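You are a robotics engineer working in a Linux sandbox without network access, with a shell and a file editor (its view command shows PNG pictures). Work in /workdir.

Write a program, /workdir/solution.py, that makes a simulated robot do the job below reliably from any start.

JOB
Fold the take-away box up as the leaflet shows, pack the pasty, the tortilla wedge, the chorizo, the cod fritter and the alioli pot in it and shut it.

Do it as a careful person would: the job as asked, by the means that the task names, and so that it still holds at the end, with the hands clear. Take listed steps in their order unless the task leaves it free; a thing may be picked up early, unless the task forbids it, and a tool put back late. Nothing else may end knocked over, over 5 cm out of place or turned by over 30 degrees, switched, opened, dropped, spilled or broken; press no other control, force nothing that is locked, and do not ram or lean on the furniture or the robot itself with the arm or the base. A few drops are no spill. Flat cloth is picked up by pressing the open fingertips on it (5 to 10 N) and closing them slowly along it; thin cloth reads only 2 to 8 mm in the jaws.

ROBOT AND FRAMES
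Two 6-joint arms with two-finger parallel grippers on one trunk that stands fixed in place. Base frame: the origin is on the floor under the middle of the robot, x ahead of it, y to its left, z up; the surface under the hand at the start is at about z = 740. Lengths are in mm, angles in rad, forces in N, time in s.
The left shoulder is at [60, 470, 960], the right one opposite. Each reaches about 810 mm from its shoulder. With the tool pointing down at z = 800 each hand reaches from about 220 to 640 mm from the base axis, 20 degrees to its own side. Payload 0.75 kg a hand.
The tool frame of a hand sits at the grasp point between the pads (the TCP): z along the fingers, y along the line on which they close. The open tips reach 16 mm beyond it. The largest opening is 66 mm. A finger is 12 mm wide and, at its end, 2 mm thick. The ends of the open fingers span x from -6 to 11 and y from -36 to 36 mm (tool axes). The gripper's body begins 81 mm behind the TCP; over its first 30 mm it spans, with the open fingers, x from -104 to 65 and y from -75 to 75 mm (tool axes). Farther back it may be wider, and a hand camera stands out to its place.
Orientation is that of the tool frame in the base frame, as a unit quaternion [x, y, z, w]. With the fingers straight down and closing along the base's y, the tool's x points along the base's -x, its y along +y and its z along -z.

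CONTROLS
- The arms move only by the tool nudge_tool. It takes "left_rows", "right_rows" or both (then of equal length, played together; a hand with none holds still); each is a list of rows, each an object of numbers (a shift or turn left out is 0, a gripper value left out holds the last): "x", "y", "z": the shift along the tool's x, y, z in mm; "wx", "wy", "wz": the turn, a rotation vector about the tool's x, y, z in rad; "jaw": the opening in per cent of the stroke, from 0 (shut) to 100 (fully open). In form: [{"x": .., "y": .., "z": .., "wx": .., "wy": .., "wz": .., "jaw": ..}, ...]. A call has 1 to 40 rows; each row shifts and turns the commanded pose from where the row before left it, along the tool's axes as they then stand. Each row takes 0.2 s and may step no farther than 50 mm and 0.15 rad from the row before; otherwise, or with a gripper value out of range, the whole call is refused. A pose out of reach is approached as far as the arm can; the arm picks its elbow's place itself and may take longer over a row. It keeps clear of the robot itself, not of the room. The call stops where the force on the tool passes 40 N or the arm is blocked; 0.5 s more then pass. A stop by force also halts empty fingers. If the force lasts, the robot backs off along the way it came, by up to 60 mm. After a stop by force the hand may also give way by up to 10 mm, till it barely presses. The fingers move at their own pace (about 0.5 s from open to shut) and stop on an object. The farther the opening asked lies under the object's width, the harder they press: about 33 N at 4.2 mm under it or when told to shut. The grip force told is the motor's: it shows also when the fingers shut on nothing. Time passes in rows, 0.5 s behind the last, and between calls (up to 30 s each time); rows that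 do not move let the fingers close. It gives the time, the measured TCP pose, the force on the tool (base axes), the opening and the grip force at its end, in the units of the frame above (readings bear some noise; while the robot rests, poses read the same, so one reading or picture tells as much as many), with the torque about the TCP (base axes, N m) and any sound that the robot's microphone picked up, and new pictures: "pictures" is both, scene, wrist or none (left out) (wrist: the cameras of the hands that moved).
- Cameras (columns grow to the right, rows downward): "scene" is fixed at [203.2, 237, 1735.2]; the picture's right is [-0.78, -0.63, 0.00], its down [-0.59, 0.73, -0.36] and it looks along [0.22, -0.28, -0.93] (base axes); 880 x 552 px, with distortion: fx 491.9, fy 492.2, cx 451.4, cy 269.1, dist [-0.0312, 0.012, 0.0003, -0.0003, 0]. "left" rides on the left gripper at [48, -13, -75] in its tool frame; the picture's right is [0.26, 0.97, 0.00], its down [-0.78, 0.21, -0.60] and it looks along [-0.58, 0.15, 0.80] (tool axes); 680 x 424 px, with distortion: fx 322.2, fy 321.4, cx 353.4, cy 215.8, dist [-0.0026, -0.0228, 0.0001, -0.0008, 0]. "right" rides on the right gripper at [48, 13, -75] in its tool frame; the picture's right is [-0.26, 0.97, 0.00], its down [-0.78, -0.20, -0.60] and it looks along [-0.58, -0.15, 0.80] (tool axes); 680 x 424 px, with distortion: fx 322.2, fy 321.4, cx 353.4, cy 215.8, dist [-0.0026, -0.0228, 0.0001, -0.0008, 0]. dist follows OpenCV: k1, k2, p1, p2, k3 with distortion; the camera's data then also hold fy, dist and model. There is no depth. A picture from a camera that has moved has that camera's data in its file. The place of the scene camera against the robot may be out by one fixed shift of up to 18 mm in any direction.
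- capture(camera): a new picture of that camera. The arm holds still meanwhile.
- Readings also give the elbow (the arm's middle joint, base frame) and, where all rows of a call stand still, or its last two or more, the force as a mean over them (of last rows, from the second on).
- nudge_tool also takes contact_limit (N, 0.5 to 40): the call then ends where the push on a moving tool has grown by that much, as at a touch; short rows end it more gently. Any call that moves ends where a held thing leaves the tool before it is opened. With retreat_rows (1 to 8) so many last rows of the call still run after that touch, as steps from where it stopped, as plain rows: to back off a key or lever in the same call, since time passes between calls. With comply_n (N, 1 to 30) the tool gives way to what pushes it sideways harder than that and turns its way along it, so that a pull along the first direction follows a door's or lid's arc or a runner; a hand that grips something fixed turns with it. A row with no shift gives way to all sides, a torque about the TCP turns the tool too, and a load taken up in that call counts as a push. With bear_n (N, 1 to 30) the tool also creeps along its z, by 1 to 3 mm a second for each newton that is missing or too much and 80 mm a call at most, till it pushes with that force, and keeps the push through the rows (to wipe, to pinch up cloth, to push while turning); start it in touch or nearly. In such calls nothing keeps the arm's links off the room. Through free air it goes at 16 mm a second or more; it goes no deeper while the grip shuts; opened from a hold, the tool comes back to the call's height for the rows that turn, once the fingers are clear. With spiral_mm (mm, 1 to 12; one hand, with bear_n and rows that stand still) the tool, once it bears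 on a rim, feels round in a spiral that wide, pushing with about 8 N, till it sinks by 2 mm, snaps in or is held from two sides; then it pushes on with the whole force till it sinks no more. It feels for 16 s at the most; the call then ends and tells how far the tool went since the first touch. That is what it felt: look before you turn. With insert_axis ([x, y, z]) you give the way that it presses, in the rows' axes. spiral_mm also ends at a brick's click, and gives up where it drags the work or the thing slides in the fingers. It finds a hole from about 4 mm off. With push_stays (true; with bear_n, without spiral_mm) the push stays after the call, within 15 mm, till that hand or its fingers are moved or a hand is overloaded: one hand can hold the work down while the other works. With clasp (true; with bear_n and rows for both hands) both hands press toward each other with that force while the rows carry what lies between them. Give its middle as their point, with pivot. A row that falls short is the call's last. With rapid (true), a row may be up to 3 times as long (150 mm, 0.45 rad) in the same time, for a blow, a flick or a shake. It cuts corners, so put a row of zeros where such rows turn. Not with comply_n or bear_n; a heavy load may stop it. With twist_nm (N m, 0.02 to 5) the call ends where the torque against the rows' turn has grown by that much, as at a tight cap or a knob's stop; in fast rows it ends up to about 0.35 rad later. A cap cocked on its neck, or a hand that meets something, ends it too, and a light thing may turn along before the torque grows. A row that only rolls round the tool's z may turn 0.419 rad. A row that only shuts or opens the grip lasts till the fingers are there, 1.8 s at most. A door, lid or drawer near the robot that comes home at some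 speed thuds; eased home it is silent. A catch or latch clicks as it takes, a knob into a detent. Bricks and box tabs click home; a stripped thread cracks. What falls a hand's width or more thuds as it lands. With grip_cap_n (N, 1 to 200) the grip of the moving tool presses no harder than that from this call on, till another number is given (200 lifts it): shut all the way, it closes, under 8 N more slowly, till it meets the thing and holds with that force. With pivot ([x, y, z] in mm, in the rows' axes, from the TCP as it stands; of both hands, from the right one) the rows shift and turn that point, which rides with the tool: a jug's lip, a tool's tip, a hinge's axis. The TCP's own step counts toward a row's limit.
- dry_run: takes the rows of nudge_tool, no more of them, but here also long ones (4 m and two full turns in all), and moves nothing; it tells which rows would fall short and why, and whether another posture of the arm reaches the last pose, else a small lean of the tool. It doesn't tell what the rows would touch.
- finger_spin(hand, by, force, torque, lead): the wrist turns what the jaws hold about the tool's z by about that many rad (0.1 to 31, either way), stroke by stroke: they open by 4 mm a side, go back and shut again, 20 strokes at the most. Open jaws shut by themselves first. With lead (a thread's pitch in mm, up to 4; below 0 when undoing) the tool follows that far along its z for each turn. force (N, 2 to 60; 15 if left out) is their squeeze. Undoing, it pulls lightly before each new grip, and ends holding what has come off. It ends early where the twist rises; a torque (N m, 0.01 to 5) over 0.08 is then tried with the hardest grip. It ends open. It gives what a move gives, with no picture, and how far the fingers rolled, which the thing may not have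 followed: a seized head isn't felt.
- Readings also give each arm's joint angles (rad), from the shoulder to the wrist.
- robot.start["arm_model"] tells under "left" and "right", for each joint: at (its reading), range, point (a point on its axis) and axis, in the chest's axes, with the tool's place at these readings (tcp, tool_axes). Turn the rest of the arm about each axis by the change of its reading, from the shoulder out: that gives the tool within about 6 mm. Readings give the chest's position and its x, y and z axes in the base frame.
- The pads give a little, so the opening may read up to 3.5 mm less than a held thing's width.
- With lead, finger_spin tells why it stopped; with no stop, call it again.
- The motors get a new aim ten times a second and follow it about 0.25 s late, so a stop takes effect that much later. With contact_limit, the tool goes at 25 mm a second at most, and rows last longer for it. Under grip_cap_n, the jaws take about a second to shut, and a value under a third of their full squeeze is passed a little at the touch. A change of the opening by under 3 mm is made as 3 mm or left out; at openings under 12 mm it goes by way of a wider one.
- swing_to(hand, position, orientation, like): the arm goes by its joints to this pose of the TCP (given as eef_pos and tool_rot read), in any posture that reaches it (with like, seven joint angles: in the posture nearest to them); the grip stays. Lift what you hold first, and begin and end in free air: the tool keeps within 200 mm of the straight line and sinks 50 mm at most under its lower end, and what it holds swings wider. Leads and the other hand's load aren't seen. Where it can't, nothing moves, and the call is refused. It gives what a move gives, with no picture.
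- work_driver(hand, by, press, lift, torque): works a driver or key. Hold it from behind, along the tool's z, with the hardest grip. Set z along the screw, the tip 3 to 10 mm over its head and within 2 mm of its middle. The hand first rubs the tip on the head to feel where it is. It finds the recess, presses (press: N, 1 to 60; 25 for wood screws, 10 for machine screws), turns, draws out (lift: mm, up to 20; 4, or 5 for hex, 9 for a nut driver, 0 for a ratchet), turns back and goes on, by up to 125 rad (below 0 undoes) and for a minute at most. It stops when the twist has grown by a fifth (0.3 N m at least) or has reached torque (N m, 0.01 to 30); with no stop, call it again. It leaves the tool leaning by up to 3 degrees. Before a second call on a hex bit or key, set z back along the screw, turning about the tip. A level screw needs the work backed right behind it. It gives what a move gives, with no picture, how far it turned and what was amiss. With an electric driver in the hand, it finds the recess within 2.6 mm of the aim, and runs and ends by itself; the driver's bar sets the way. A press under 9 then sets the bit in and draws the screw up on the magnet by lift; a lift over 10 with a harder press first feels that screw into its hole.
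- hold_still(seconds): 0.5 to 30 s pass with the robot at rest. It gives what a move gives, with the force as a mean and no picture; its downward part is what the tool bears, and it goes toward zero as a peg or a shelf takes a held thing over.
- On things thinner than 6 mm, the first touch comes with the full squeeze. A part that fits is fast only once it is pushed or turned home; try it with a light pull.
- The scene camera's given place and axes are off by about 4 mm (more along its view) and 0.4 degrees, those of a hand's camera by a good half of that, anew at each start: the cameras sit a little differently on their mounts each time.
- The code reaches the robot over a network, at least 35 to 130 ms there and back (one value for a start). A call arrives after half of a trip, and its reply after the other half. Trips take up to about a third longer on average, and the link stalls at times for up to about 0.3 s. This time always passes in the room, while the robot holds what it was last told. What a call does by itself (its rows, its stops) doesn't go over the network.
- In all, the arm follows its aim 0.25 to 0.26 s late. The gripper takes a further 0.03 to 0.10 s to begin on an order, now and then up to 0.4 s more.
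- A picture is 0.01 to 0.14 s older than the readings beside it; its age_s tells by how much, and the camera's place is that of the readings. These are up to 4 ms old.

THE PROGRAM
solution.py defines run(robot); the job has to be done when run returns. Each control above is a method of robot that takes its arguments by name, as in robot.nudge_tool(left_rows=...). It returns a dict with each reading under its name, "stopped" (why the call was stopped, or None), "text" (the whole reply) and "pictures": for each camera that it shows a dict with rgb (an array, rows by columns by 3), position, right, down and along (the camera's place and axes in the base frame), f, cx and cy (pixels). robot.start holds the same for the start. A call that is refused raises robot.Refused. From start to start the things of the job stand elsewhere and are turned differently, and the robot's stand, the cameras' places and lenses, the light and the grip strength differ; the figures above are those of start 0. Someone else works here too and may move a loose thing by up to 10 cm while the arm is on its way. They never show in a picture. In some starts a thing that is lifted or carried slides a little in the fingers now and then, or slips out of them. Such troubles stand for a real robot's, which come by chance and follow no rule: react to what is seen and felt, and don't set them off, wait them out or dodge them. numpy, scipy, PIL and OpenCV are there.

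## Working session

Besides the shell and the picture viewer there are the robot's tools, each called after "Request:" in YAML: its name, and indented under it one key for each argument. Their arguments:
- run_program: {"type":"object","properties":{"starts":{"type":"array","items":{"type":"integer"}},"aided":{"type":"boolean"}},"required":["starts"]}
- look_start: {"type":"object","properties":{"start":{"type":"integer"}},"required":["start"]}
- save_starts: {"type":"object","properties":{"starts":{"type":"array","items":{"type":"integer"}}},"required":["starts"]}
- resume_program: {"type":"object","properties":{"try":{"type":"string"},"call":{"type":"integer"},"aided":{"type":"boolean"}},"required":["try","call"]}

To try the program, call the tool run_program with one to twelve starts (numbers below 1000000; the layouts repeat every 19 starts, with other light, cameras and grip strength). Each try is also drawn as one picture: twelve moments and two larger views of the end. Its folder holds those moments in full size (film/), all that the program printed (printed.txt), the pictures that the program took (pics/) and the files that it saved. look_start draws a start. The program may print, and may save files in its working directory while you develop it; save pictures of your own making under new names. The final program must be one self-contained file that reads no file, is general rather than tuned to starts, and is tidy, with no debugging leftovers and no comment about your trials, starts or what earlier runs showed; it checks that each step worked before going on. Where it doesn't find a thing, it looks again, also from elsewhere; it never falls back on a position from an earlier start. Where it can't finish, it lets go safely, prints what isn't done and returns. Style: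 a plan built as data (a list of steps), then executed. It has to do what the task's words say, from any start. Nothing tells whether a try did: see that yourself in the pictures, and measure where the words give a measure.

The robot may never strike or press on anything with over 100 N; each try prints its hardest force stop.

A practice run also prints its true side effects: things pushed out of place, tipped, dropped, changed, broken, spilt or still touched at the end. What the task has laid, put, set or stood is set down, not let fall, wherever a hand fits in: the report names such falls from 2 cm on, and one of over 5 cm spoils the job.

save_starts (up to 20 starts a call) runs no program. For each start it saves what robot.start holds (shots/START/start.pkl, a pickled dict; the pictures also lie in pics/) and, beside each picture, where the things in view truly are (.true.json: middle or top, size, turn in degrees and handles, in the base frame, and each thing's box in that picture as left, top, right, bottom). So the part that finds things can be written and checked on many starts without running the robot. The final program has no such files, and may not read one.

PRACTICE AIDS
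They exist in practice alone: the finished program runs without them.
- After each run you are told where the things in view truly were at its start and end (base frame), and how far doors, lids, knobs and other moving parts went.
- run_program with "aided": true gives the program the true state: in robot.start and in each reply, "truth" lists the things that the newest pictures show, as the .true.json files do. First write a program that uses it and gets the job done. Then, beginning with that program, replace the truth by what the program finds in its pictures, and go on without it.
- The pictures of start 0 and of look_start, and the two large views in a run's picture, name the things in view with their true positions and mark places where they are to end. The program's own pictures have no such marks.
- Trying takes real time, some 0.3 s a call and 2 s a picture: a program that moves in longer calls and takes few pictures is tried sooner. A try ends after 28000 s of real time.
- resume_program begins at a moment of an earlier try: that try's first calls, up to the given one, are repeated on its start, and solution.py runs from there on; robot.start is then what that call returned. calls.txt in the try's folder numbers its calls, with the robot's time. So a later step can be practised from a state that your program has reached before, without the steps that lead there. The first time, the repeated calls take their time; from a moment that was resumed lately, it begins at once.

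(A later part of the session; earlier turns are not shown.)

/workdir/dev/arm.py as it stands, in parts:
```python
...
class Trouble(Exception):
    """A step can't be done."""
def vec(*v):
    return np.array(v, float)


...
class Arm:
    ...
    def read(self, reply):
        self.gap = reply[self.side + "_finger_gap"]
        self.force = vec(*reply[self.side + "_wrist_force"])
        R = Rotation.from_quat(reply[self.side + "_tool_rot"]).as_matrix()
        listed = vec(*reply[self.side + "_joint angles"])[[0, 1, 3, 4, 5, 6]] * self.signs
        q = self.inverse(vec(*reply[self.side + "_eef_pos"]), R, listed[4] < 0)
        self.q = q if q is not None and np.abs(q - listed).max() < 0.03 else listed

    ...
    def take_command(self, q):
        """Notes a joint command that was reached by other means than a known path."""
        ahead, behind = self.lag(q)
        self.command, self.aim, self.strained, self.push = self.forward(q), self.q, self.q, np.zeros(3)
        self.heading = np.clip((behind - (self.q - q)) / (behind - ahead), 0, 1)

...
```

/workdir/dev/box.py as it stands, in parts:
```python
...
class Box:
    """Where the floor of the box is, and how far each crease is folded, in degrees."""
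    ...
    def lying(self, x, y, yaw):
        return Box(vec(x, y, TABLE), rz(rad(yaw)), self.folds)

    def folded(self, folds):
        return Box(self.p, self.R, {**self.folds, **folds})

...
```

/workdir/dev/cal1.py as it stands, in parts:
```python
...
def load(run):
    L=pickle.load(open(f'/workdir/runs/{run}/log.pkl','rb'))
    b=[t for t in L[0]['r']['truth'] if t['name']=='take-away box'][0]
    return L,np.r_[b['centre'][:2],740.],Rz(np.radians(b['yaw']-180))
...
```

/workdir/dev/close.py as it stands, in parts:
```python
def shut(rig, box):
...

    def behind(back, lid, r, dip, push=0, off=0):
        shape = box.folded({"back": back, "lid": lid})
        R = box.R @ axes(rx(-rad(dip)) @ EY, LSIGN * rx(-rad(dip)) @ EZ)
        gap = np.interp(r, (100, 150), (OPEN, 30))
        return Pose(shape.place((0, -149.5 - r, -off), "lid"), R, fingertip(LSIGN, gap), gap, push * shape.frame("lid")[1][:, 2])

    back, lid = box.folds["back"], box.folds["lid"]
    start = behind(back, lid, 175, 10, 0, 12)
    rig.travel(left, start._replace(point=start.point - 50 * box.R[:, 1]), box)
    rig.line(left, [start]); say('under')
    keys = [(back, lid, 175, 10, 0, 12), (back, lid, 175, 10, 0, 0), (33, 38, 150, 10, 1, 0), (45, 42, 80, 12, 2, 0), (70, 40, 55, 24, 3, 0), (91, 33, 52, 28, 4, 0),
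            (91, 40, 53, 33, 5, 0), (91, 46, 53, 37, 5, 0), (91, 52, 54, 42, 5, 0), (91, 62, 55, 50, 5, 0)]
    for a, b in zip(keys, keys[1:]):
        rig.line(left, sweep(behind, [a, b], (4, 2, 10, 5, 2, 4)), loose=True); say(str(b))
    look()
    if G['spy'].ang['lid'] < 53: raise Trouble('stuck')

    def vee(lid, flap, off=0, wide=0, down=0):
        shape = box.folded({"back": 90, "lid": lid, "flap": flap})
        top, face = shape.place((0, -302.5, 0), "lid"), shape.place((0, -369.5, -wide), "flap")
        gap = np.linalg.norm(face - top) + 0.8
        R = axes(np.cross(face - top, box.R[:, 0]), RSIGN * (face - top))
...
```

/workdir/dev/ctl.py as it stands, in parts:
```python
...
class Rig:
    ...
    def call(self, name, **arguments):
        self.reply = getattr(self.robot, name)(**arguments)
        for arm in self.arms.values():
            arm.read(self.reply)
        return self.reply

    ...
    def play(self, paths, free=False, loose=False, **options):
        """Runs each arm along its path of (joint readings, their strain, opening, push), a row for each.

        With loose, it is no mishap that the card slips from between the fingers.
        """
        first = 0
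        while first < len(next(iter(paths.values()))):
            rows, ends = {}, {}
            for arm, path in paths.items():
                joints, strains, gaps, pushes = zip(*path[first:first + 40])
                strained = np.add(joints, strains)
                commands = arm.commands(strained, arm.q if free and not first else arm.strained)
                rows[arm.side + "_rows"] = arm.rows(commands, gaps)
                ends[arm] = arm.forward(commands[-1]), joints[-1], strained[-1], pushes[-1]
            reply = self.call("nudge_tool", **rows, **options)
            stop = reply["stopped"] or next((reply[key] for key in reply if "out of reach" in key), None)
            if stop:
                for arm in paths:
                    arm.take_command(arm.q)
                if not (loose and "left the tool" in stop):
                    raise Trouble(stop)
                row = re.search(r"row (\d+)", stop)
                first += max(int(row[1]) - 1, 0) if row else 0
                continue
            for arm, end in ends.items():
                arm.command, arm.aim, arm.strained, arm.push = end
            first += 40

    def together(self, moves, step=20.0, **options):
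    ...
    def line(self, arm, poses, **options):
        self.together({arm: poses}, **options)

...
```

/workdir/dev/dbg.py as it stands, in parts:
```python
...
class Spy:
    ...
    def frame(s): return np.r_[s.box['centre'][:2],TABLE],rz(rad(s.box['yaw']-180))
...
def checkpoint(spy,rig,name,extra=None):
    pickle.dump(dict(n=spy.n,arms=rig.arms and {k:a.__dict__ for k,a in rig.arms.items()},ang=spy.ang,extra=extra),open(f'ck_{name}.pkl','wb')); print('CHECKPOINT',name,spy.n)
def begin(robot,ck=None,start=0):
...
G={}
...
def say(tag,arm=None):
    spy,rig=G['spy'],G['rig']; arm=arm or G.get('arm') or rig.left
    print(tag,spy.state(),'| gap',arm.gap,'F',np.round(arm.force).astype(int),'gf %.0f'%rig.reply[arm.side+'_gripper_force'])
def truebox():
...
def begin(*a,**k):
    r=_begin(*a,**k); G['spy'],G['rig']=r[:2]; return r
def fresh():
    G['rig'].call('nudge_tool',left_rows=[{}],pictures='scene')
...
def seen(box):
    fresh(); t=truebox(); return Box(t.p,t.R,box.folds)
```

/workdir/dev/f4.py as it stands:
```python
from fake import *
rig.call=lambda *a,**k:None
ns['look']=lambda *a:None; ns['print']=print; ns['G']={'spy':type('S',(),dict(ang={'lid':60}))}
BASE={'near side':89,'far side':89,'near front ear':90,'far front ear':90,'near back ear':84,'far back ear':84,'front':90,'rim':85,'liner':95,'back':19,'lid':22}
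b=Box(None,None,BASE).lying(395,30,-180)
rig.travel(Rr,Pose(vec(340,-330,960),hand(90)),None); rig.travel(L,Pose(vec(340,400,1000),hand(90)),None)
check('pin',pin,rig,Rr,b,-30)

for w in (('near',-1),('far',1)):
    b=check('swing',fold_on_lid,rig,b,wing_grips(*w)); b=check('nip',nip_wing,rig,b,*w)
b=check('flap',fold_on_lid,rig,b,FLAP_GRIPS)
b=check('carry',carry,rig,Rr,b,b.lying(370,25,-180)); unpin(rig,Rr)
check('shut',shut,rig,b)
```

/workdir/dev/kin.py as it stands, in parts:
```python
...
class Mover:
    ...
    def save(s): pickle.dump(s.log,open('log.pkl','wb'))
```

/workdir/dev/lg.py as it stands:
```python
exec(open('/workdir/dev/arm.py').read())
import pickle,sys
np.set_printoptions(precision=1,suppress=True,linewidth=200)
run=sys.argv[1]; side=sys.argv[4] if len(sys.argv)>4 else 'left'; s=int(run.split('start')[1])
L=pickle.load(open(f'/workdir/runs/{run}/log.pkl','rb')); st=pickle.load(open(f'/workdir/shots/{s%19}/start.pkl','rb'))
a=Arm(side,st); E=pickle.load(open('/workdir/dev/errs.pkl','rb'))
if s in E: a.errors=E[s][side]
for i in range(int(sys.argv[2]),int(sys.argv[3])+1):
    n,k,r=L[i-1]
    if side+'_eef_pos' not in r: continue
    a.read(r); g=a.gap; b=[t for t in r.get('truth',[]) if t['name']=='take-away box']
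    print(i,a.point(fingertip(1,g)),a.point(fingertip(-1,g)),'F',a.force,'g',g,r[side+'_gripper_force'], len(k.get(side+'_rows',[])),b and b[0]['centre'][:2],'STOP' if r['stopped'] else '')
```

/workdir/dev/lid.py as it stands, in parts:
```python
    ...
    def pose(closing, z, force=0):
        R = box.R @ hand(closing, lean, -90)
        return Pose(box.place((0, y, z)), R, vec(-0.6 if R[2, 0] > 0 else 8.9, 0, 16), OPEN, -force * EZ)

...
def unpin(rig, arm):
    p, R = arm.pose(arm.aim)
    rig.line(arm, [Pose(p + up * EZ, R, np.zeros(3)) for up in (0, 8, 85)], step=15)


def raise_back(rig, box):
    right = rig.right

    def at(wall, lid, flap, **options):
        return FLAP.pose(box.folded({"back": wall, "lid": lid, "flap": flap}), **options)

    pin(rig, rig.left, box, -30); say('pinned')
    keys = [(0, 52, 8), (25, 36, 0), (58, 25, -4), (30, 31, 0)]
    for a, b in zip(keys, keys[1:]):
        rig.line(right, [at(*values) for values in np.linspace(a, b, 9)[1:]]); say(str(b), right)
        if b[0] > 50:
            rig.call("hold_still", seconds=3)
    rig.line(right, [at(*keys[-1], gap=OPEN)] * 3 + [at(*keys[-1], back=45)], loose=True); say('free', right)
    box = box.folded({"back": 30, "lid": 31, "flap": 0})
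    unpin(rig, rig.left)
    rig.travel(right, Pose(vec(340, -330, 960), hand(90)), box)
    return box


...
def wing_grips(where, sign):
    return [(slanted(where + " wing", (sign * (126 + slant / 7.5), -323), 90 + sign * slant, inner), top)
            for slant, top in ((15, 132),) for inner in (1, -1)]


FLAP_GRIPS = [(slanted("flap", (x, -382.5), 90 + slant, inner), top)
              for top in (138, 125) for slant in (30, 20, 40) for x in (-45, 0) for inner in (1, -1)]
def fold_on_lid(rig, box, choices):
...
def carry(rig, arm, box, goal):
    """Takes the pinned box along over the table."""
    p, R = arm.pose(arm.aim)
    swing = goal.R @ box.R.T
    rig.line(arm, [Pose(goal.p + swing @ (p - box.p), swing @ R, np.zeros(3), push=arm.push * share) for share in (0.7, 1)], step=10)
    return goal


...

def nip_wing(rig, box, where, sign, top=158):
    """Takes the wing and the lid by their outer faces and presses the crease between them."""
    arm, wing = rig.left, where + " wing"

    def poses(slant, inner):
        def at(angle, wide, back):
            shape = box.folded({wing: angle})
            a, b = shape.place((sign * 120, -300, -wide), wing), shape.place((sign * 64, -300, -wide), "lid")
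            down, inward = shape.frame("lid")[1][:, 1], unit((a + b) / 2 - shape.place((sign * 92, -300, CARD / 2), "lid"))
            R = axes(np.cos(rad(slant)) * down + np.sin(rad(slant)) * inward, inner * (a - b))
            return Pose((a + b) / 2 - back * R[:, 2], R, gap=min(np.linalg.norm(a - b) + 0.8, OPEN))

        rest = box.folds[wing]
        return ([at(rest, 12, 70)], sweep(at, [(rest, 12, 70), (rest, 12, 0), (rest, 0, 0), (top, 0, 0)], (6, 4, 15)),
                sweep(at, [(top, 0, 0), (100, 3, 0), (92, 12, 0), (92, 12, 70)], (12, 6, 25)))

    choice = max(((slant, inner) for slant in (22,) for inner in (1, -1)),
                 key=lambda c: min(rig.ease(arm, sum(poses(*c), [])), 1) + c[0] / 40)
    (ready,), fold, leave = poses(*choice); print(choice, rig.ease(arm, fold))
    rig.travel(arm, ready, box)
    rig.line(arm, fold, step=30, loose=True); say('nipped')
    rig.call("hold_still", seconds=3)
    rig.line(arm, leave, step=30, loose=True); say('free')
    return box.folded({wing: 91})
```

Request:
resume_program:
  try: "064_start0"
  call: 158
  aided: true

```text
start 0: the program ran to its end; ended at 532 s after 37 calls; force stops 0; side effects: none; picture: runs/068_start0/film.png
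truly, at the start (base frame, mm): take-away box middle [458.0, 229.0, 741.0], turned 180.0 degrees; pasty middle [328.0, -305.0, 754.0], turned -86.0 degrees; take-away box inside top [458.0, 227.0, 743.0], turned 180.0 degrees; tortilla wedge middle [390.0, -305.0, 757.0], turned -90.0 degrees; chorizo middle [452.0, -305.0, 756.0], turned -96.0 degrees; cod fritter middle [510.0, -305.0, 758.0], turned -82.0 degrees; alioli pot middle [572.0, -305.0, 759.0], turned -90.0 degrees; black order tray middle [450.0, -305.0, 746.0], turned -90.0 degrees; take-away box right back ear middle [338.0, 104.0, 741.0], turned to 0.0 degrees (shut 90.0, open 0.0); take-away box right lid wing middle [347.0, -20.0, 741.0], turned to 0.0 degrees (shut 90.0, open 0.0); take-away box lid flap middle [458.0, -133.0, 741.0], turned to 0.0 degrees (shut 90.0, open 0.0); take-away box back wall middle [458.0, 103.0, 741.0], turned to -0.0 degrees (shut 90.0, open 0.0); take-away box lid middle [458.0, -17.0, 741.0], turned to 0.0 degrees (shut 90.0, open 0.0); take-away box right side middle [338.0, 229.0, 741.0], turned to 0.0 degrees (shut 90.0, open 0.0); take-away box left lid wing middle [569.0, -21.0, 741.0], turned to 0.0 degrees (shut 90.0, open 0.0); take-away box left back ear middle [578.0, 104.0, 741.0], turned to 0.0 degrees (shut 90.0, open 0.0)
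truly, at the end (base frame, mm): take-away box middle [410.0, 21.0, 741.0], turned -6.0 degrees; pasty middle [328.0, -305.0, 754.0], turned -86.0 degrees; take-away box inside top [410.0, 22.0, 743.0], turned -6.0 degrees; tortilla wedge middle [390.0, -305.0, 757.0], turned -90.0 degrees; chorizo middle [452.0, -305.0, 756.0], turned -96.0 degrees; cod fritter middle [510.0, -305.0, 758.0], turned -82.0 degrees; alioli pot middle [572.0, -305.0, 759.0], turned -90.0 degrees; take-away box back wall middle [422.0, 144.0, 750.0], turned to 19.8 degrees (shut 90.0, open 0.0); take-away box left back ear middle [350.0, 128.0, 766.0], turned to 84.2 degrees (shut 90.0, open 0.0); take-away box left side middle [314.0, 30.0, 766.0], turned to 88.9 degrees (shut 90.0, open 0.0); take-away box right back ear middle [490.0, 113.0, 766.0], turned to 86.6 degrees (shut 90.0, open 0.0); take-away box right side middle [507.0, 11.0, 766.0], turned to 88.8 degrees (shut 90.0, open 0.0); take-away box inner wall middle [401.0, -74.0, 767.0], turned to 96.8 degrees (shut 90.0, open 0.0); take-away box wall top middle [401.0, -77.0, 790.0], turned to 82.3 degrees (shut 90.0, open 0.0); take-away box front wall middle [400.0, -81.0, 766.0], turned to 89.4 degrees (shut 90.0, open 0.0); take-away box left lid wing middle [333.0, 237.0, 839.0], turned to 71.5 degrees (shut 90.0, open 0.0)
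truly, parts that move: take-away box right back ear turns from 90 (shut) to 0 (open) degrees: 0 at the start, 0 to 86.7 on the way, 86.6 at the end; take-away box right lid wing turns from 90 (shut) to 0 (open) degrees: 0 at the start, 0 to 145.3 on the way, 84.7 at the end; take-away box lid flap turns from 90 (shut) to 0 (open) degrees: 0 at the start, -11.3 to 0 on the way, -1.4 at the end; take-away box back wall turns from 90 (shut) to 0 (open) degrees: -0 at the start, -0 to 22.2 on the way, 19.8 at the end; take-away box lid turns from 90 (shut) to 0 (open) degrees: 0 at the start, 0 to 25.4 on the way, 22.9 at the end; take-away box right side turns from 90 (shut) to 0 (open) degrees: 0 at the start, 0 to 88.8 on the way, 88.8 at the end; take-away box left lid wing turns from 90 (shut) to 0 (open) degrees: 0 at the start, -0.5 to 126.6 on the way, 71.5 at the end; take-away box left back ear turns from 90 (shut) to 0 (open) degrees: 0 at the start, 0 to 84.5 on the way, 84.2 at the end
pin #167 box [398, 28, 741] y-2 t0 back=17 | gap 65.5 F [ 7  8 21] gf 0
ease 1.0
shut #171 box [398, 27, 741] y-2 t0 back=18 | gap 2.0 F [6 1 0] gf 33
over #172 box [398, 27, 741] y-2 t0 wingN=128 flap=-2 back=12 lid=25 | gap 2.2 F [ 4  1 -1] gf 33
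free #174 box [398, 27, 741] y-3 t0 wingN=72 back=16 | gap 29.7 F [ 1  0 -5] gf 0
CHECKPOINT swungnear 175
(22, -1) 0.9042637722790644
nipped #178 box [396, 28, 741] y-1 t0 wingN=145 back=18 lid=24 | gap 12.9 F [1 1 2] gf 6
free #180 box [393, 25, 741] y1 t0 wingN=85 back=19 | gap 59.1 F [-12  -2   1] gf 0
R #181 box [393, 25, 741] y1 t0 wingN=85 back=19 | gap 65.5 F [1 0 0] gf 0
ease -0.2
shut #185 box [394, 24, 742] y1 t0 back=22 | gap 2.0 F [-2  1  1] gf 33
over #186 box [397, 22, 743] y1 t1 flap=-11 back=22 lid=20 wingF=126 | gap 2.0 F [-8  3  1] gf 33
free #188 box [400, 23, 741] y2 t0 back=18 wingF=72 | gap 29.7 F [ 0 -1 -6] gf 0
CHECKPOINT swungfar 189
(22, -1) 1.4419126631053119
nipped #192 box [410, 21, 741] y-5 t0 back=20 lid=23 wingF=72 | gap 14.0 F [ 4  0 -6] gf 0
free #194 box [410, 21, 741] y-6 t0 back=20 wingF=72 | gap 59.4 F [ 5  0 -5] gf 0
R #195 box [410, 21, 741] y-6 t0 back=20 wingF=72 | gap 65.5 F [ 0 -1  1] gf 0
CHECKPOINT nipped 195
```

```bash
cd /workdir/dev; python3 - <<'E'
s=open('ctl.py').read()
old=s[s.index("            if stop:\n"):s.index("                continue\n")]
new='''            if stop:
                idle = {arm: [(arm.aim, arm.strained - arm.aim, None, arm.push)] * 2
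                        for arm in self.arms.values() if arm not in paths and reply["stopped"]}
                for arm in [*paths, *idle]:
                    arm.take_command(arm.q)
                if idle:  # a stop drops the commands of both arms
                    self.play(idle)
                if not (loose and "left the tool" in stop):
                    raise Trouble(stop)
                row = re.search(r"row (\\d+)", stop)
                first += max(int(row[1]) - 1, 0) if row else 0
'''
s=s.replace(old,new)
open('ctl.py','w').write(s)
E
cat > e11.py <<'E'
def seen_lid(b):
    b=seen(b); a=G['spy'].ang; return b.folded({'back':a['back'],'lid':a['lid']})
def run(robot):
    spy,rig,f=begin(robot,ck='068_start0/ck_swungnear.pkl'); L,R=rig.left,rig.right
    G['hide']=('earFf','earNf','top','inner','front','sideN','sideF','earNb','earFb')
    try:
        b=seen_lid(Box(None,None,f))
        b=seen_lid(nip_wing(rig,b,'near',-1)); say('R',R)
        b=seen_lid(fold_on_lid(rig,b,wing_grips('far',1))); checkpoint(spy,rig,'swungfar',b.folds); b=seen_lid(nip_wing(rig,b,'far',1)); say('R',R)
        checkpoint(spy,rig,'nipped',b.folds)
        if min(spy.ang['wingN'],spy.ang['wingF'])<84: return
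        b=seen_lid(fold_on_lid(rig,b,FLAP_GRIPS))
        b=carry(rig,R,b,b.lying(370,25,-180)); unpin(rig,R); b=seen_lid(b)
        checkpoint(spy,rig,'moved',b.folds)
        b=shut(rig,b); rig.call('hold_still',seconds=10); fresh(); say('end')
    except Trouble as e: print(e)
    finally: pickle.dump(spy.log,open('log.pkl','wb'))
E
sed -i 's/(top, 0, 0)\], (6, 4, 15)),/(top, 0, 0)], (5, 4, 15)),/; s/def nip_wing(rig, box, where, sign, top=158)/def nip_wing(rig, box, where, sign, top=164)/' lid.py
../build.sh arm.py ctl.py box.py fold.py lid.py close.py dbg.py e11.py; python3 - <<'E'
import pickle
for n,k,r in pickle.load(open('/workdir/runs/068_start0/log.pkl','rb')):
    if r.get('stopped'): print(r['stopped'], r['right_wrist_force'])
E
```

```text
stopped in row 24 (left hand): the held thing left the tool; the commanded pose is now the measured one [0.7, 1.2, 2.4]
```

Request:
resume_program:
  try: "068_start0"
  call: 175
  aided: true

```text
start 0: the program ran to its end; ended at 525 s after 20 calls; force stops 0; side effects: tapas box is still touched; tapas box lid is still touched; tapas box left dust is still touched; picture: runs/069_start0/film.png
truly, at the start (base frame, mm): take-away box middle [458.0, 229.0, 741.0], turned 180.0 degrees; pasty middle [328.0, -305.0, 754.0], turned -86.0 degrees; take-away box inside top [458.0, 227.0, 743.0], turned 180.0 degrees; tortilla wedge middle [390.0, -305.0, 757.0], turned -90.0 degrees; chorizo middle [452.0, -305.0, 756.0], turned -96.0 degrees; cod fritter middle [510.0, -305.0, 758.0], turned -82.0 degrees; alioli pot middle [572.0, -305.0, 759.0], turned -90.0 degrees; black order tray middle [450.0, -305.0, 746.0], turned -90.0 degrees; take-away box right back ear middle [338.0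, 104.0, 741.0], turned to 0.0 degrees (shut 90.0, open 0.0); take-away box right lid wing middle [347.0, -20.0, 741.0], turned to 0.0 degrees (shut 90.0, open 0.0); take-away box lid flap middle [458.0, -133.0, 741.0], turned to 0.0 degrees (shut 90.0, open 0.0); take-away box back wall middle [458.0, 103.0, 741.0], turned to -0.0 degrees (shut 90.0, open 0.0); take-away box lid middle [458.0, -17.0, 741.0], turned to 0.0 degrees (shut 90.0, open 0.0); take-away box right side middle [338.0, 229.0, 741.0], turned to 0.0 degrees (shut 90.0, open 0.0); take-away box left lid wing middle [569.0, -21.0, 741.0], turned to 0.0 degrees (shut 90.0, open 0.0); take-away box left back ear middle [578.0, 104.0, 741.0], turned to 0.0 degrees (shut 90.0, open 0.0)
truly, at the end (base frame, mm): take-away box middle [396.0, 28.0, 741.0], turned -2.0 degrees; pasty middle [328.0, -305.0, 754.0], turned -86.0 degrees; take-away box inside top [396.0, 29.0, 743.0], turned -2.0 degrees; tortilla wedge middle [390.0, -305.0, 757.0], turned -90.0 degrees; chorizo middle [452.0, -305.0, 756.0], turned -96.0 degrees; cod fritter middle [510.0, -305.0, 758.0], turned -82.0 degrees; alioli pot middle [572.0, -305.0, 759.0], turned -90.0 degrees; take-away box left lid wing middle [330.0, 251.0, 825.0], turned to 161.0 degrees (shut 90.0, open 0.0); take-away box lid flap middle [408.0, 340.0, 889.0], turned to -6.0 degrees (shut 90.0, open 0.0); take-away box right side middle [493.0, 24.0, 766.0], turned to 88.8 degrees (shut 90.0, open 0.0); take-away box right back ear middle [470.0, 125.0, 766.0], turned to 86.6 degrees (shut 90.0, open 0.0); take-away box lid middle [404.0, 250.0, 818.0], turned to 21.2 degrees (shut 90.0, open 0.0); take-away box back wall middle [401.0, 152.0, 749.0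], turned to 18.1 degrees (shut 90.0, open 0.0); take-away box left back ear middle [330.0, 131.0, 766.0], turned to 84.3 degrees (shut 90.0, open 0.0); take-away box left side middle [299.0, 31.0, 766.0], turned to 88.9 degrees (shut 90.0, open 0.0); take-away box inner wall middle [393.0, -67.0, 767.0], turned to 96.8 degrees (shut 90.0, open 0.0)
truly, parts that move: take-away box right back ear turns from 90 (shut) to 0 (open) degrees: 0 at the start, 0 to 86.7 on the way, 86.6 at the end; take-away box right lid wing turns from 90 (shut) to 0 (open) degrees: 0 at the start, 0 to 152 on the way, 151.9 at the end; take-away box lid flap turns from 90 (shut) to 0 (open) degrees: 0 at the start, -17.6 to 0 on the way, -6 at the end; take-away box back wall turns from 90 (shut) to 0 (open) degrees: -0 at the start, -0 to 23.8 on the way, 18.1 at the end; take-away box lid turns from 90 (shut) to 0 (open) degrees: 0 at the start, 0 to 25.4 on the way, 21.2 at the end; take-away box right side turns from 90 (shut) to 0 (open) degrees: 0 at the start, 0 to 88.8 on the way, 88.8 at the end; take-away box left lid wing turns from 90 (shut) to 0 (open) degrees: 0 at the start, -0.4 to 161 on the way, 161 at the end; take-away box left back ear turns from 90 (shut) to 0 (open) degrees: 0 at the start, 0 to 84.5 on the way, 84.3 at the end
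(22, -1) 0.9042637722790644
nipped #180 box [396, 28, 741] y-2 t0 wingN=152 back=18 lid=24 | gap 10.9 F [10  1  2] gf 6
free #182 box [396, 28, 741] y-1 t0 back=19 | gap 59.1 F [-13  -1   2] gf 0
R #183 box [396, 28, 741] y-1 t0 back=19 | gap 65.2 F [ 6  3 20] gf 0
ease 0.5
shut #187 box [396, 28, 741] y-1 t0 back=20 | gap 2.0 F [-4  0  2] gf 33
over #188 box [396, 28, 741] y-1 t0 flap=-17 back=23 lid=21 wingF=126 | gap 2.0 F [-14   6   0] gf 32
free #190 box [396, 27, 741] y-2 t0 flap=-6 back=18 wingF=72 | gap 29.7 F [ 0 -1 -6] gf 0
CHECKPOINT swungfar 191
(22, 1) 1.9167597492912756
stopped in row 2 (left hand): the held thing left the tool; the commanded pose is now the measured one
```

```bash
cd /workdir/dev; sed -i 's/                    self.play(idle)/                    self.play(idle, loose=True)/' ctl.py
cat > e11.py <<'E'
def seen_lid(b):
    b=seen(b); a=G['spy'].ang; return b.folded({'back':a['back'],'lid':a['lid']})
def run(robot):
    spy,rig,f=begin(robot,ck='069_start0/ck_swungfar.pkl'); L,R=rig.left,rig.right
    G['hide']=('earFf','earNf','top','inner','front','sideN','sideF','earNb','earFb')
    try:
        b=seen_lid(Box(None,None,f))
        b=seen_lid(nip_wing(rig,b,'far',1)); say('R',R)
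        checkpoint(spy,rig,'nipped',b.folds)
        b=seen_lid(fold_on_lid(rig,b,FLAP_GRIPS))
        b=carry(rig,R,b,b.lying(368,25,-180)); unpin(rig,R); b=seen_lid(b)
        checkpoint(spy,rig,'moved',b.folds)
        b=shut(rig,b); rig.call('hold_still',seconds=10); fresh(); say('end')
    except Trouble as e: print(e)
    finally: pickle.dump(spy.log,open('log.pkl','wb'))
E
../build.sh arm.py ctl.py box.py fold.py lid.py close.py dbg.py e11.py
```

```text
(no output)
```

Request:
resume_program:
  try: "069_start0"
  call: 191
  aided: true

```text
start 0: the program ran to its end; ended at 596 s after 33 calls; force stops 0; side effects: tapas box front is still touched; tapas box back is still touched; tapas box lid is still touched; picture: runs/070_start0/film.png
truly, at the start (base frame, mm): take-away box middle [458.0, 229.0, 741.0], turned 180.0 degrees; pasty middle [328.0, -305.0, 754.0], turned -86.0 degrees; take-away box inside top [458.0, 227.0, 743.0], turned 180.0 degrees; tortilla wedge middle [390.0, -305.0, 757.0], turned -90.0 degrees; chorizo middle [452.0, -305.0, 756.0], turned -96.0 degrees; cod fritter middle [510.0, -305.0, 758.0], turned -82.0 degrees; alioli pot middle [572.0, -305.0, 759.0], turned -90.0 degrees; black order tray middle [450.0, -305.0, 746.0], turned -90.0 degrees; take-away box right back ear middle [338.0, 104.0, 741.0], turned to 0.0 degrees (shut 90.0, open 0.0); take-away box right lid wing middle [347.0, -20.0, 741.0], turned to 0.0 degrees (shut 90.0, open 0.0); take-away box lid flap middle [458.0, -133.0, 741.0], turned to 0.0 degrees (shut 90.0, open 0.0); take-away box back wall middle [458.0, 103.0, 741.0], turned to -0.0 degrees (shut 90.0, open 0.0); take-away box lid middle [458.0, -17.0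, 741.0], turned to 0.0 degrees (shut 90.0, open 0.0); take-away box right side middle [338.0, 229.0, 741.0], turned to 0.0 degrees (shut 90.0, open 0.0); take-away box left lid wing middle [569.0, -21.0, 741.0], turned to 0.0 degrees (shut 90.0, open 0.0); take-away box left back ear middle [578.0, 104.0, 741.0], turned to 0.0 degrees (shut 90.0, open 0.0)
truly, at the end (base frame, mm): take-away box middle [377.0, 26.0, 741.0], turned -2.0 degrees; pasty middle [328.0, -305.0, 754.0], turned -86.0 degrees; take-away box inside top [377.0, 28.0, 743.0], turned -2.0 degrees; chorizo middle [452.0, -305.0, 756.0], turned -96.0 degrees; cod fritter middle [510.0, -305.0, 758.0], turned -82.0 degrees; alioli pot middle [572.0, -305.0, 759.0], turned -90.0 degrees; take-away box wall top middle [373.0, -72.0, 790.0], turned to 82.3 degrees (shut 90.0, open 0.0); take-away box front wall middle [373.0, -75.0, 766.0], turned to 89.5 degrees (shut 90.0, open 0.0); take-away box inner wall middle [373.0, -68.0, 767.0], turned to 96.8 degrees (shut 90.0, open 0.0); take-away box back wall middle [380.0, 128.0, 766.0], turned to 90.5 degrees (shut 90.0, open 0.0); take-away box lid middle [378.0, 56.0, 854.0], turned to 47.3 degrees (shut 90.0, open 0.0); take-away box right back ear middle [450.0, 122.0, 766.0], turned to 90.1 degrees (shut 90.0, open 0.0); take-away box left back ear middle [310.0, 127.0, 766.0], turned to 90.1 degrees (shut 90.0, open 0.0); take-away box right lid wing middle [469.0, 37.0, 843.0], turned to 89.2 degrees (shut 90.0, open 0.0); take-away box left lid wing middle [287.0, 44.0, 843.0], turned to 96.5 degrees (shut 90.0, open 0.0); take-away box lid flap middle [375.0, -32.0, 908.0], turned to 76.0 degrees (shut 90.0, open 0.0)
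truly, parts that move: take-away box right back ear turns from 90 (shut) to 0 (open) degrees: 0 at the start, 0 to 90.1 on the way, 90.1 at the end; take-away box right lid wing turns from 90 (shut) to 0 (open) degrees: 0 at the start, 0 to 152 on the way, 89.2 at the end; take-away box lid flap turns from 90 (shut) to 0 (open) degrees: 0 at the start, -17.6 to 133.8 on the way, 76 at the end; take-away box back wall turns from 90 (shut) to 0 (open) degrees: -0 at the start, -0 to 90.5 on the way, 90.5 at the end; take-away box lid turns from 90 (shut) to 0 (open) degrees: 0 at the start, 0 to 49.5 on the way, 47.3 at the end; take-away box right side turns from 90 (shut) to 0 (open) degrees: 0 at the start, 0 to 88.8 on the way, 88.8 at the end; take-away box left lid wing turns from 90 (shut) to 0 (open) degrees: 0 at the start, -0.4 to 164.3 on the way, 96.5 at the end; take-away box left back ear turns from 90 (shut) to 0 (open) degrees: 0 at the start, 0 to 90.1 on the way, 90.1 at the end
(22, 1) 1.9167597492912756
nipped #196 box [396, 27, 741] y-2 t0 flap=-6 back=16 lid=22 wingF=164 | gap 10.9 F [-5 -1  0] gf 3
free #198 box [396, 27, 741] y-2 t0 flap=-6 back=17 | gap 58.8 F [ 2  1 -6] gf 0
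R #199 box [396, 27, 741] y-2 t0 flap=-6 back=17 | gap 65.8 F [-2 -6 20] gf 1
CHECKPOINT nipped 199
ease 0.6
shut #202 box [396, 28, 741] y-2 t0 back=18 | gap 1.7 F [-6  0  0] gf 33
over #203 box [396, 28, 741] y-2 t0 wingN=89 flap=134 back=17 lid=23 wingF=97 | gap 2.0 F [-4  5  2] gf 33
free #205 box [396, 28, 741] y-2 t0 flap=76 back=18 | gap 29.7 F [-1  1 -6] gf 0
CHECKPOINT moved 209
stop #211 box [376, 27, 741] y-2 t0 wingN=89 flap=76 lid=21 wingF=97 | gap 0.0 F [-4 -5  4] gf 23
under #214 box [376, 28, 741] y-2 t0 wingN=89 flap=76 back=18 lid=21 wingF=97 | gap 29.7 F [ 7  2 -7] gf 0
(17.5, 21.4, 175, 10, 0, 0) #215 box [376, 28, 741] y-2 t0 wingN=89 flap=76 back=19 lid=22 wingF=97 | gap 29.7 F [ 7  2 -7] gf 0
(33, 38, 150, 10, 1, 0) #216 box [376, 28, 741] y-2 t0 wingN=89 flap=76 back=34 lid=38 wingF=97 | gap 29.7 F [ 1  1 -6] gf 0
(45, 42, 80, 12, 2, 0) #217 box [376, 28, 741] y-2 t0 wingN=89 flap=76 back=42 lid=48 wingF=96 | gap 65.8 F [-6  3  5] gf 0
(70, 40, 55, 24, 3, 0) #218 box [377, 27, 741] y-2 t0 wingN=89 back=62 lid=50 wingF=96 | gap 65.8 F [-2  3 -5] gf 0
(91, 33, 52, 28, 4, 0) #219 box [377, 27, 741] y-2 t0 wingN=89 back=90 lid=33 wingF=96 | gap 65.0 F [-2  7  5] gf 0
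(91, 40, 53, 33, 5, 0) #220 box [377, 27, 741] y-2 t0 wingN=89 back=90 lid=33 wingF=96 | gap 65.5 F [-1  5  0] gf 0
(91, 46, 53, 37, 5, 0) #221 box [377, 26, 741] y-2 t0 wingN=89 back=90 lid=34 wingF=96 | gap 65.5 F [-2  6  2] gf 0
(91, 52, 54, 42, 5, 0) #222 box [377, 26, 741] y-2 t0 wingN=89 back=90 lid=39 wingF=96 | gap 65.5 F [-2  6  1] gf 0
(91, 62, 55, 50, 5, 0) #223 box [377, 26, 741] y-2 t0 wingN=89 flap=76 back=90 lid=47 wingF=96 | gap 65.5 F [0 5 2] gf 0
stuck
```

```bash
cd /workdir/dev; python3 - <<'E'
s=open('close.py').read()
s=s.replace("""(70, 40, 55, 24, 3, 0), (91, 33, 52, 28, 4, 0),
            (91, 40, 53, 33, 5, 0), (91, 46, 53, 37, 5, 0), (91, 52, 54, 42, 5, 0), (91, 62, 55, 50, 5, 0)]""",
"""(70, 40, 52, 24, 3, 0), (91, 33, 48, 32, 5, 0),
            (91, 40, 48, 38, 6, 0), (91, 52, 48, 46, 6, 0), (91, 64, 48, 54, 6, 0)]""")
open('close.py','w').write(s)
E
cat > e11.py <<'E'
def seen_lid(b):
    b=seen(b); a=G['spy'].ang; return b.folded({'back':a['back'],'lid':a['lid']})
def run(robot):
    spy,rig,f=begin(robot,ck='070_start0/ck_moved.pkl'); L,R=rig.left,rig.right
    G['hide']=('earFf','earNf','top','inner','front','sideN','sideF','earNb','earFb')
    try:
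        b=seen_lid(Box(None,None,f))
        b=shut(rig,b); rig.call('hold_still',seconds=10); fresh(); say('end')
    except Trouble as e: print(e)
    finally: pickle.dump(spy.log,open('log.pkl','wb'))
E
../build.sh arm.py ctl.py box.py fold.py lid.py close.py dbg.py e11.py
```

```text
(no output)
```

Request:
resume_program:
  try: "070_start0"
  call: 209
  aided: true

```text
start 0: the program ran to its end; ended at 596 s after 15 calls; force stops 0; side effects: tapas box front is still touched; tapas box back is still touched; tapas box lid is still touched; picture: runs/071_start0/film.png
truly, at the start (base frame, mm): take-away box middle [458.0, 229.0, 741.0], turned 180.0 degrees; pasty middle [328.0, -305.0, 754.0], turned -86.0 degrees; take-away box inside top [458.0, 227.0, 743.0], turned 180.0 degrees; tortilla wedge middle [390.0, -305.0, 757.0], turned -90.0 degrees; chorizo middle [452.0, -305.0, 756.0], turned -96.0 degrees; cod fritter middle [510.0, -305.0, 758.0], turned -82.0 degrees; alioli pot middle [572.0, -305.0, 759.0], turned -90.0 degrees; black order tray middle [450.0, -305.0, 746.0], turned -90.0 degrees; take-away box right back ear middle [338.0, 104.0, 741.0], turned to 0.0 degrees (shut 90.0, open 0.0); take-away box right lid wing middle [347.0, -20.0, 741.0], turned to 0.0 degrees (shut 90.0, open 0.0); take-away box lid flap middle [458.0, -133.0, 741.0], turned to 0.0 degrees (shut 90.0, open 0.0); take-away box back wall middle [458.0, 103.0, 741.0], turned to -0.0 degrees (shut 90.0, open 0.0); take-away box lid middle [458.0, -17.0, 741.0], turned to 0.0 degrees (shut 90.0, open 0.0); take-away box right side middle [338.0, 229.0, 741.0], turned to 0.0 degrees (shut 90.0, open 0.0); take-away box left lid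 wing middle [569.0, -21.0, 741.0], turned to 0.0 degrees (shut 90.0, open 0.0); take-away box left back ear middle [578.0, 104.0, 741.0], turned to 0.0 degrees (shut 90.0, open 0.0)
truly, at the end (base frame, mm): take-away box middle [377.0, 28.0, 741.0], turned -2.0 degrees; pasty middle [328.0, -305.0, 754.0], turned -86.0 degrees; take-away box inside top [378.0, 30.0, 743.0], turned -2.0 degrees; chorizo middle [452.0, -305.0, 756.0], turned -96.0 degrees; cod fritter middle [510.0, -305.0, 758.0], turned -82.0 degrees; alioli pot middle [572.0, -305.0, 759.0], turned -90.0 degrees; take-away box wall top middle [373.0, -70.0, 790.0], turned to 82.3 degrees (shut 90.0, open 0.0); take-away box front wall middle [373.0, -74.0, 766.0], turned to 89.5 degrees (shut 90.0, open 0.0); take-away box inner wall middle [374.0, -66.0, 767.0], turned to 96.8 degrees (shut 90.0, open 0.0); take-away box back wall middle [382.0, 130.0, 766.0], turned to 90.5 degrees (shut 90.0, open 0.0); take-away box lid middle [378.0, 54.0, 850.0], turned to 51.0 degrees (shut 90.0, open 0.0); take-away box right back ear middle [451.0, 124.0, 766.0], turned to 90.0 degrees (shut 90.0, open 0.0); take-away box left back ear middle [312.0, 129.0, 766.0], turned to 90.0 degrees (shut 90.0, open 0.0); take-away box right lid wing middle [470.0, 36.0, 837.0], turned to 89.2 degrees (shut 90.0, open 0.0); take-away box lid flap middle [375.0, -37.0, 898.0], turned to 76.0 degrees (shut 90.0, open 0.0); take-away box left lid wing middle [288.0, 43.0, 837.0], turned to 96.5 degrees (shut 90.0, open 0.0)
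truly, parts that move: take-away box right back ear turns from 90 (shut) to 0 (open) degrees: 0 at the start, 0 to 90 on the way, 90 at the end; take-away box right lid wing turns from 90 (shut) to 0 (open) degrees: 0 at the start, 0 to 89.2 on the way, 89.2 at the end; take-away box lid flap turns from 90 (shut) to 0 (open) degrees: 0 at the start, -6.1 to 133.8 on the way, 76 at the end; take-away box back wall turns from 90 (shut) to 0 (open) degrees: -0 at the start, -0 to 90.5 on the way, 90.5 at the end; take-away box lid turns from 90 (shut) to 0 (open) degrees: 0 at the start, 0 to 51 on the way, 51 at the end; take-away box right side turns from 90 (shut) to 0 (open) degrees: 0 at the start, 0 to 88.8 on the way, 88.8 at the end; take-away box left lid wing turns from 90 (shut) to 0 (open) degrees: 0 at the start, 0 to 164.3 on the way, 96.5 at the end; take-away box left back ear turns from 90 (shut) to 0 (open) degrees: 0 at the start, 0 to 90 on the way, 90 at the end
stop #212 box [376, 28, 741] y-2 t0 wingN=89 flap=76 lid=21 wingF=97 | gap 0.0 F [-4 -4  4] gf 24
under #215 box [376, 29, 741] y-2 t0 wingN=89 flap=76 back=18 lid=21 wingF=97 | gap 29.7 F [ 7  2 -8] gf 0
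(17.5, 21.4, 175, 10, 0, 0) #216 box [376, 29, 741] y-2 t0 wingN=89 flap=76 back=19 lid=22 wingF=97 | gap 29.7 F [ 6  2 -7] gf 0
(33, 38, 150, 10, 1, 0) #217 box [376, 29, 742] y-2 t0 wingN=89 flap=76 back=35 lid=38 wingF=97 | gap 29.7 F [ 2  2 -7] gf 0
(45, 42, 80, 12, 2, 0) #218 box [376, 29, 741] y-2 t0 wingN=89 flap=76 back=42 lid=49 wingF=96 | gap 66.1 F [-5  3  5] gf 0
(70, 40, 52, 24, 3, 0) #219 box [377, 29, 741] y-2 t0 wingN=89 back=63 lid=48 wingF=96 | gap 66.1 F [-1  3 -5] gf 0
(91, 33, 48, 32, 5, 0) #220 box [377, 28, 741] y-2 t0 wingN=89 back=90 lid=33 wingF=96 | gap 65.8 F [-2  5  0] gf 0
(91, 40, 48, 38, 6, 0) #221 box [377, 28, 741] y-2 t0 wingN=89 back=90 lid=35 wingF=96 | gap 65.5 F [-1  3 -1] gf 0
(91, 52, 48, 46, 6, 0) #222 box [377, 28, 741] y-2 t0 wingN=89 back=90 lid=43 wingF=96 | gap 65.5 F [-2  4  1] gf 0
(91, 64, 48, 54, 6, 0) #223 box [377, 28, 741] y-2 t0 wingN=89 flap=76 back=90 lid=51 wingF=96 | gap 65.8 F [-2  2  2] gf 0
stuck
```

```bash
cd /workdir; python3 dev/lg.py 071_start0 10 15; python3 -c "
from PIL import Image
import glob
f=sorted(glob.glob('runs/071_start0/pics/*scene.png'))[-1]
im=Image.open(f).crop((340,220,480,360)).resize((840,840),Image.LANCZOS); im.save('view/a.png')"
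```

```text
10 [383.9 152.8 787.2] [383.1 128.7 847.9] F [-1.4  3.1 -5. ] g 66.1 0.0 7 [377.0, 29.0] 
11 [384.  131.3 790.7] [382.7  99.6 847.4] F [-1.8  4.9  0. ] g 65.8 0.0 6 [377.0, 28.0] 
12 [383.  130.8 790.8] [381.3  93.3 843.5] F [-0.9  3.  -0.7] g 65.5 0.1 4 [377.0, 28.0] 
13 [382.8 130.4 790.7] [381.1  86.1 837.8] F [-2.2  3.6  0.6] g 65.5 0.1 7 [377.0, 28.0] 
14 [383.  129.9 790.6] [381.2  79.4 831.5] F [-2.2  2.4  2.3] g 65.8 0.0 7 [377.0, 28.0] 
```

View /workdir/view/a.png

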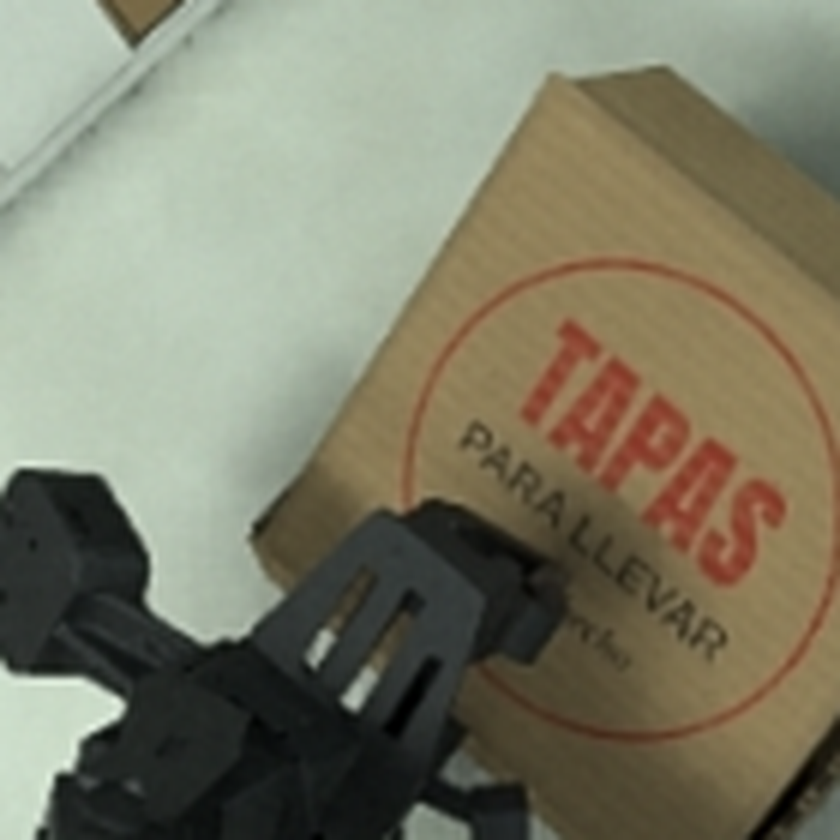

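```bash
cd /workdir/dev; python3 - <<'E'
s=open('dbg.py').read()
s=s.replace("""'gf %.0f'%rig.reply[arm.side+'_gripper_force'])""","""'gf %.0f'%rig.reply[arm.side+'_gripper_force'],'err',np.round(arm.pose()[0]-arm.pose(arm.aim)[0]).astype(int))""")
open('dbg.py','w').write(s)
s=open('close.py').read()
s=s.replace("""    def behind(back, lid, r, dip, push=0, off=0):""","""    def behind(back, lid, r, dip, push=0, off=0, drag=0):""")
s=s.replace("""push * shape.frame("lid")[1][:, 2])""","""shape.frame("lid")[1] @ vec(0, drag, push))""")
i=s.index("    keys = [(back, lid, 175"); j=s.index("    for a, b in zip(keys, keys[1:]):\n        rig.line(left")
s=s[:i]+"""    keys = [(back, lid, 175, 10, 0, 12, 0), (back, lid, 175, 10, 0, 0, 0), (33, 38, 150, 10, 1, 0, 1), (45, 42, 80, 14, 2, 0, 3), (68, 42, 45, 30, 3, 0, 5),
            (91, 33, 45, 32, 5, 0, 4), (91, 40, 45, 37, 6, 0, 3), (91, 52, 45, 45, 6, 0, 2), (91, 66, 45, 54, 6, 0, 1)]
"""+s[j:]
s=s.replace("(4, 2, 10, 5, 2, 4))","(4, 2, 10, 5, 2, 4, 2))")
open('close.py','w').write(s)
E
../build.sh arm.py ctl.py box.py fold.py lid.py close.py; python3 f4.py | tail -2; ../build.sh arm.py ctl.py box.py fold.py lid.py close.py dbg.py e11.py
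```

```text
shut right jump 0.20 table 43 stand 125 reach 576 q4 0.60 lim 0.45 xmax 450 rows 120
shut left jump 0.06 table 34 stand 139 reach 466 q4 0.57 lim 0.56 xmax 448 rows 113
```

Request:
resume_program:
  try: "070_start0"
  call: 209
  aided: true

```text
start 0: the program ran to its end; ended at 637 s after 33 calls; force stops 0; side effects: tapas box flap is still touched; picture: runs/072_start0/film.png
truly, at the start (base frame, mm): take-away box middle [458.0, 229.0, 741.0], turned 180.0 degrees; pasty middle [328.0, -305.0, 754.0], turned -86.0 degrees; take-away box inside top [458.0, 227.0, 743.0], turned 180.0 degrees; tortilla wedge middle [390.0, -305.0, 757.0], turned -90.0 degrees; chorizo middle [452.0, -305.0, 756.0], turned -96.0 degrees; cod fritter middle [510.0, -305.0, 758.0], turned -82.0 degrees; alioli pot middle [572.0, -305.0, 759.0], turned -90.0 degrees; black order tray middle [450.0, -305.0, 746.0], turned -90.0 degrees; take-away box right back ear middle [338.0, 104.0, 741.0], turned to 0.0 degrees (shut 90.0, open 0.0); take-away box right lid wing middle [347.0, -20.0, 741.0], turned to 0.0 degrees (shut 90.0, open 0.0); take-away box lid flap middle [458.0, -133.0, 741.0], turned to 0.0 degrees (shut 90.0, open 0.0); take-away box back wall middle [458.0, 103.0, 741.0], turned to -0.0 degrees (shut 90.0, open 0.0); take-away box lid middle [458.0, -17.0, 741.0], turned to 0.0 degrees (shut 90.0, open 0.0); take-away box right side middle [338.0, 229.0, 741.0], turned to 0.0 degrees (shut 90.0, open 0.0); take-away box left lid wing middle [569.0, -21.0, 741.0], turned to 0.0 degrees (shut 90.0, open 0.0); take-away box left back ear middle [578.0, 104.0, 741.0], turned to 0.0 degrees (shut 90.0, open 0.0)
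truly, at the end (base frame, mm): take-away box middle [378.0, 26.0, 741.0], turned -2.0 degrees; pasty middle [328.0, -305.0, 754.0], turned -86.0 degrees; tortilla wedge middle [390.0, -305.0, 757.0], turned -90.0 degrees; chorizo middle [452.0, -305.0, 756.0], turned -96.0 degrees; cod fritter middle [510.0, -305.0, 758.0], turned -82.0 degrees; alioli pot middle [572.0, -305.0, 759.0], turned -90.0 degrees; take-away box lid flap middle [376.0, -46.0, 895.0], turned to 38.6 degrees (shut 90.0, open 0.0); take-away box wall top middle [375.0, -72.0, 790.0], turned to 82.3 degrees (shut 90.0, open 0.0); take-away box back wall middle [381.0, 131.0, 765.0], turned to 82.6 degrees (shut 90.0, open 0.0); take-away box lid middle [379.0, 54.0, 843.0], turned to 63.4 degrees (shut 90.0, open 0.0); take-away box inner wall middle [375.0, -68.0, 767.0], turned to 96.7 degrees (shut 90.0, open 0.0); take-away box right lid wing middle [470.0, 38.0, 829.0], turned to 89.2 degrees (shut 90.0, open 0.0); take-away box left lid wing middle [288.0, 43.0, 829.0], turned to 96.5 degrees (shut 90.0, open 0.0); take-away box left side middle [281.0, 29.0, 766.0], turned to 89.0 degrees (shut 90.0, open 0.0); black order tray middle [450.0, -305.0, 746.0], turned -90.0 degrees; box leaflet middle [738.0, 71.0, 873.0], turned -93.0 degrees
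truly, parts that move: take-away box right back ear turns from 90 (shut) to 0 (open) degrees: 0 at the start, 0 to 90.1 on the way, 89 at the end; take-away box right lid wing turns from 90 (shut) to 0 (open) degrees: 0 at the start, 0 to 89.2 on the way, 89.2 at the end; take-away box lid flap turns from 90 (shut) to 0 (open) degrees: 0 at the start, 0 to 97.4 on the way, 38.6 at the end; take-away box back wall turns from 90 (shut) to 0 (open) degrees: -0 at the start, -0 to 90.5 on the way, 82.6 at the end; take-away box lid turns from 90 (shut) to 0 (open) degrees: 0 at the start, 0 to 87.9 on the way, 63.4 at the end; take-away box right side turns from 90 (shut) to 0 (open) degrees: 0 at the start, 0 to 89 on the way, 89 at the end; take-away box left lid wing turns from 90 (shut) to 0 (open) degrees: 0 at the start, 0 to 96.6 on the way, 96.5 at the end; take-away box left back ear turns from 90 (shut) to 0 (open) degrees: 0 at the start, 0 to 90 on the way, 89 at the end
38 wingF=97 | gap 29.7 F [ 2  2 -5] gf 0 err [1 0 8]
(45, 42, 80, 14, 2, 0, 3) #218 box [376, 29, 741] y-2 t0 wingN=89 flap=76 back=42 lid=49 wingF=96 | gap 66.1 F [-6  3  4] gf 0 err [ 1 -1  7]
(68, 42, 45, 30, 3, 0, 5) #219 box [376, 29, 741] y-2 t0 wingN=89 back=61 lid=53 wingF=96 | gap 66.1 F [-1  2 -5] gf 0 err [2 1 6]
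(91, 33, 45, 32, 5, 0, 4) #220 box [376, 29, 742] y-2 t0 wingN=89 back=82 lid=46 wingF=96 | gap 66.1 F [-5  6  5] gf 0 err [2 2 6]
(91, 40, 45, 37, 6, 0, 3) #221 box [376, 29, 741] y-2 t0 wingN=89 back=86 lid=46 wingF=96 | gap 66.1 F [ 0  2 -6] gf 0 err [1 0 7]
(91, 52, 45, 45, 6, 0, 2) #222 box [376, 29, 741] y-2 t0 wingN=89 flap=76 back=90 lid=49 wingF=96 | gap 66.1 F [-2  2 -4] gf 0 err [ 1 -1  9]
(91, 66, 45, 54, 6, 0, 1) #223 box [376, 29, 741] y-2 t0 wingN=89 flap=76 back=90 lid=58 wingF=96 | gap 66.1 F [-1  1 -4] gf 0 err [ 1 -2 10]
(62, 76, 0, 10, 0) #228 box [376, 14, 741] y-2 t0 wingN=89 flap=76 back=90 lid=56 wingF=96 | gap 63.3 F [0 1 4] gf 0 err [ 2  1 12]
(70, 76, 0, 6, 1) #229 box [377, 17, 741] y-2 t0 wingN=89 flap=82 back=90 lid=64 wingF=96 | gap 60.5 F [ 8 10 -1] gf 0 err [ 2  2 12]
(72, 108, 0, 0, 2) #230 box [378, 29, 741] y-2 t0 wingN=89 flap=95 back=90 lid=70 wingF=96 | gap 44.2 F [ 8  7 -2] gf 0 err [3 0 9]
(78, 108, 0, 0, 2) #231 box [378, 29, 742] y-2 t0 wingN=89 flap=96 back=90 lid=76 wingF=96 | gap 44.0 F [2 0 4] gf 0 err [ 3  0 10]
(81.5, 106, 0, 0, 2) #232 box [378, 30, 742] y-2 t0 wingN=89 flap=97 back=90 lid=79 wingF=96 | gap 44.2 F [ 1 -1  4] gf 1 err [3 0 9]
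open #234 box [378, 29, 741] y-2 t0 wingN=89 flap=76 back=90 lid=78 wingF=96 | gap 66.1 F [-6 -7  2] gf 0 err [ 3  4 10]
(85, 4) #235 box [378, 28, 741] y-2 t0 wingN=89 flap=65 back=90 lid=82 wingF=96 | gap 66.1 F [0 0 4] gf 0 err [2 3 7]
(90, 4) #236 box [378, 28, 741] y-2 t0 wingN=89 flap=39 back=90 lid=86 wingF=96 | gap 65.8 F [-1  0  9] gf 0 err [ 2  3 10]
(90, 12) #237 box [378, 28, 741] y-2 t0 wingN=89 flap=16 back=90 lid=88 wingF=96 | gap 66.1 F [-2 -3 12] gf 0 err [1 2 6]
(90, 20) #238 box [378, 28, 741] y-2 t0 wingN=89 flap=15 back=90 lid=88 wingF=96 | gap 66.1 F [-2 -2 17] gf 0 err [1 2 6]
off #239 box [378, 28, 741] y-2 t0 wingN=89 flap=15 back=90 lid=88 wingF=96 | gap 66.1 F [ 7 -4 -5] gf 0 err [3 1 9]
off #240 box [378, 26, 741] y-2 t0 wingN=89 flap=39 back=83 lid=65 wingF=96 | gap 66.1 F [ 2  2 -5] gf 0 err [ 3  3 14]
end #242 box [378, 26, 741] y-2 t0 wingN=89 flap=39 back=83 lid=63 wingF=96 | gap 66.1 F [ 4 -2 -3] gf 0 err [ 2  2 10]
```

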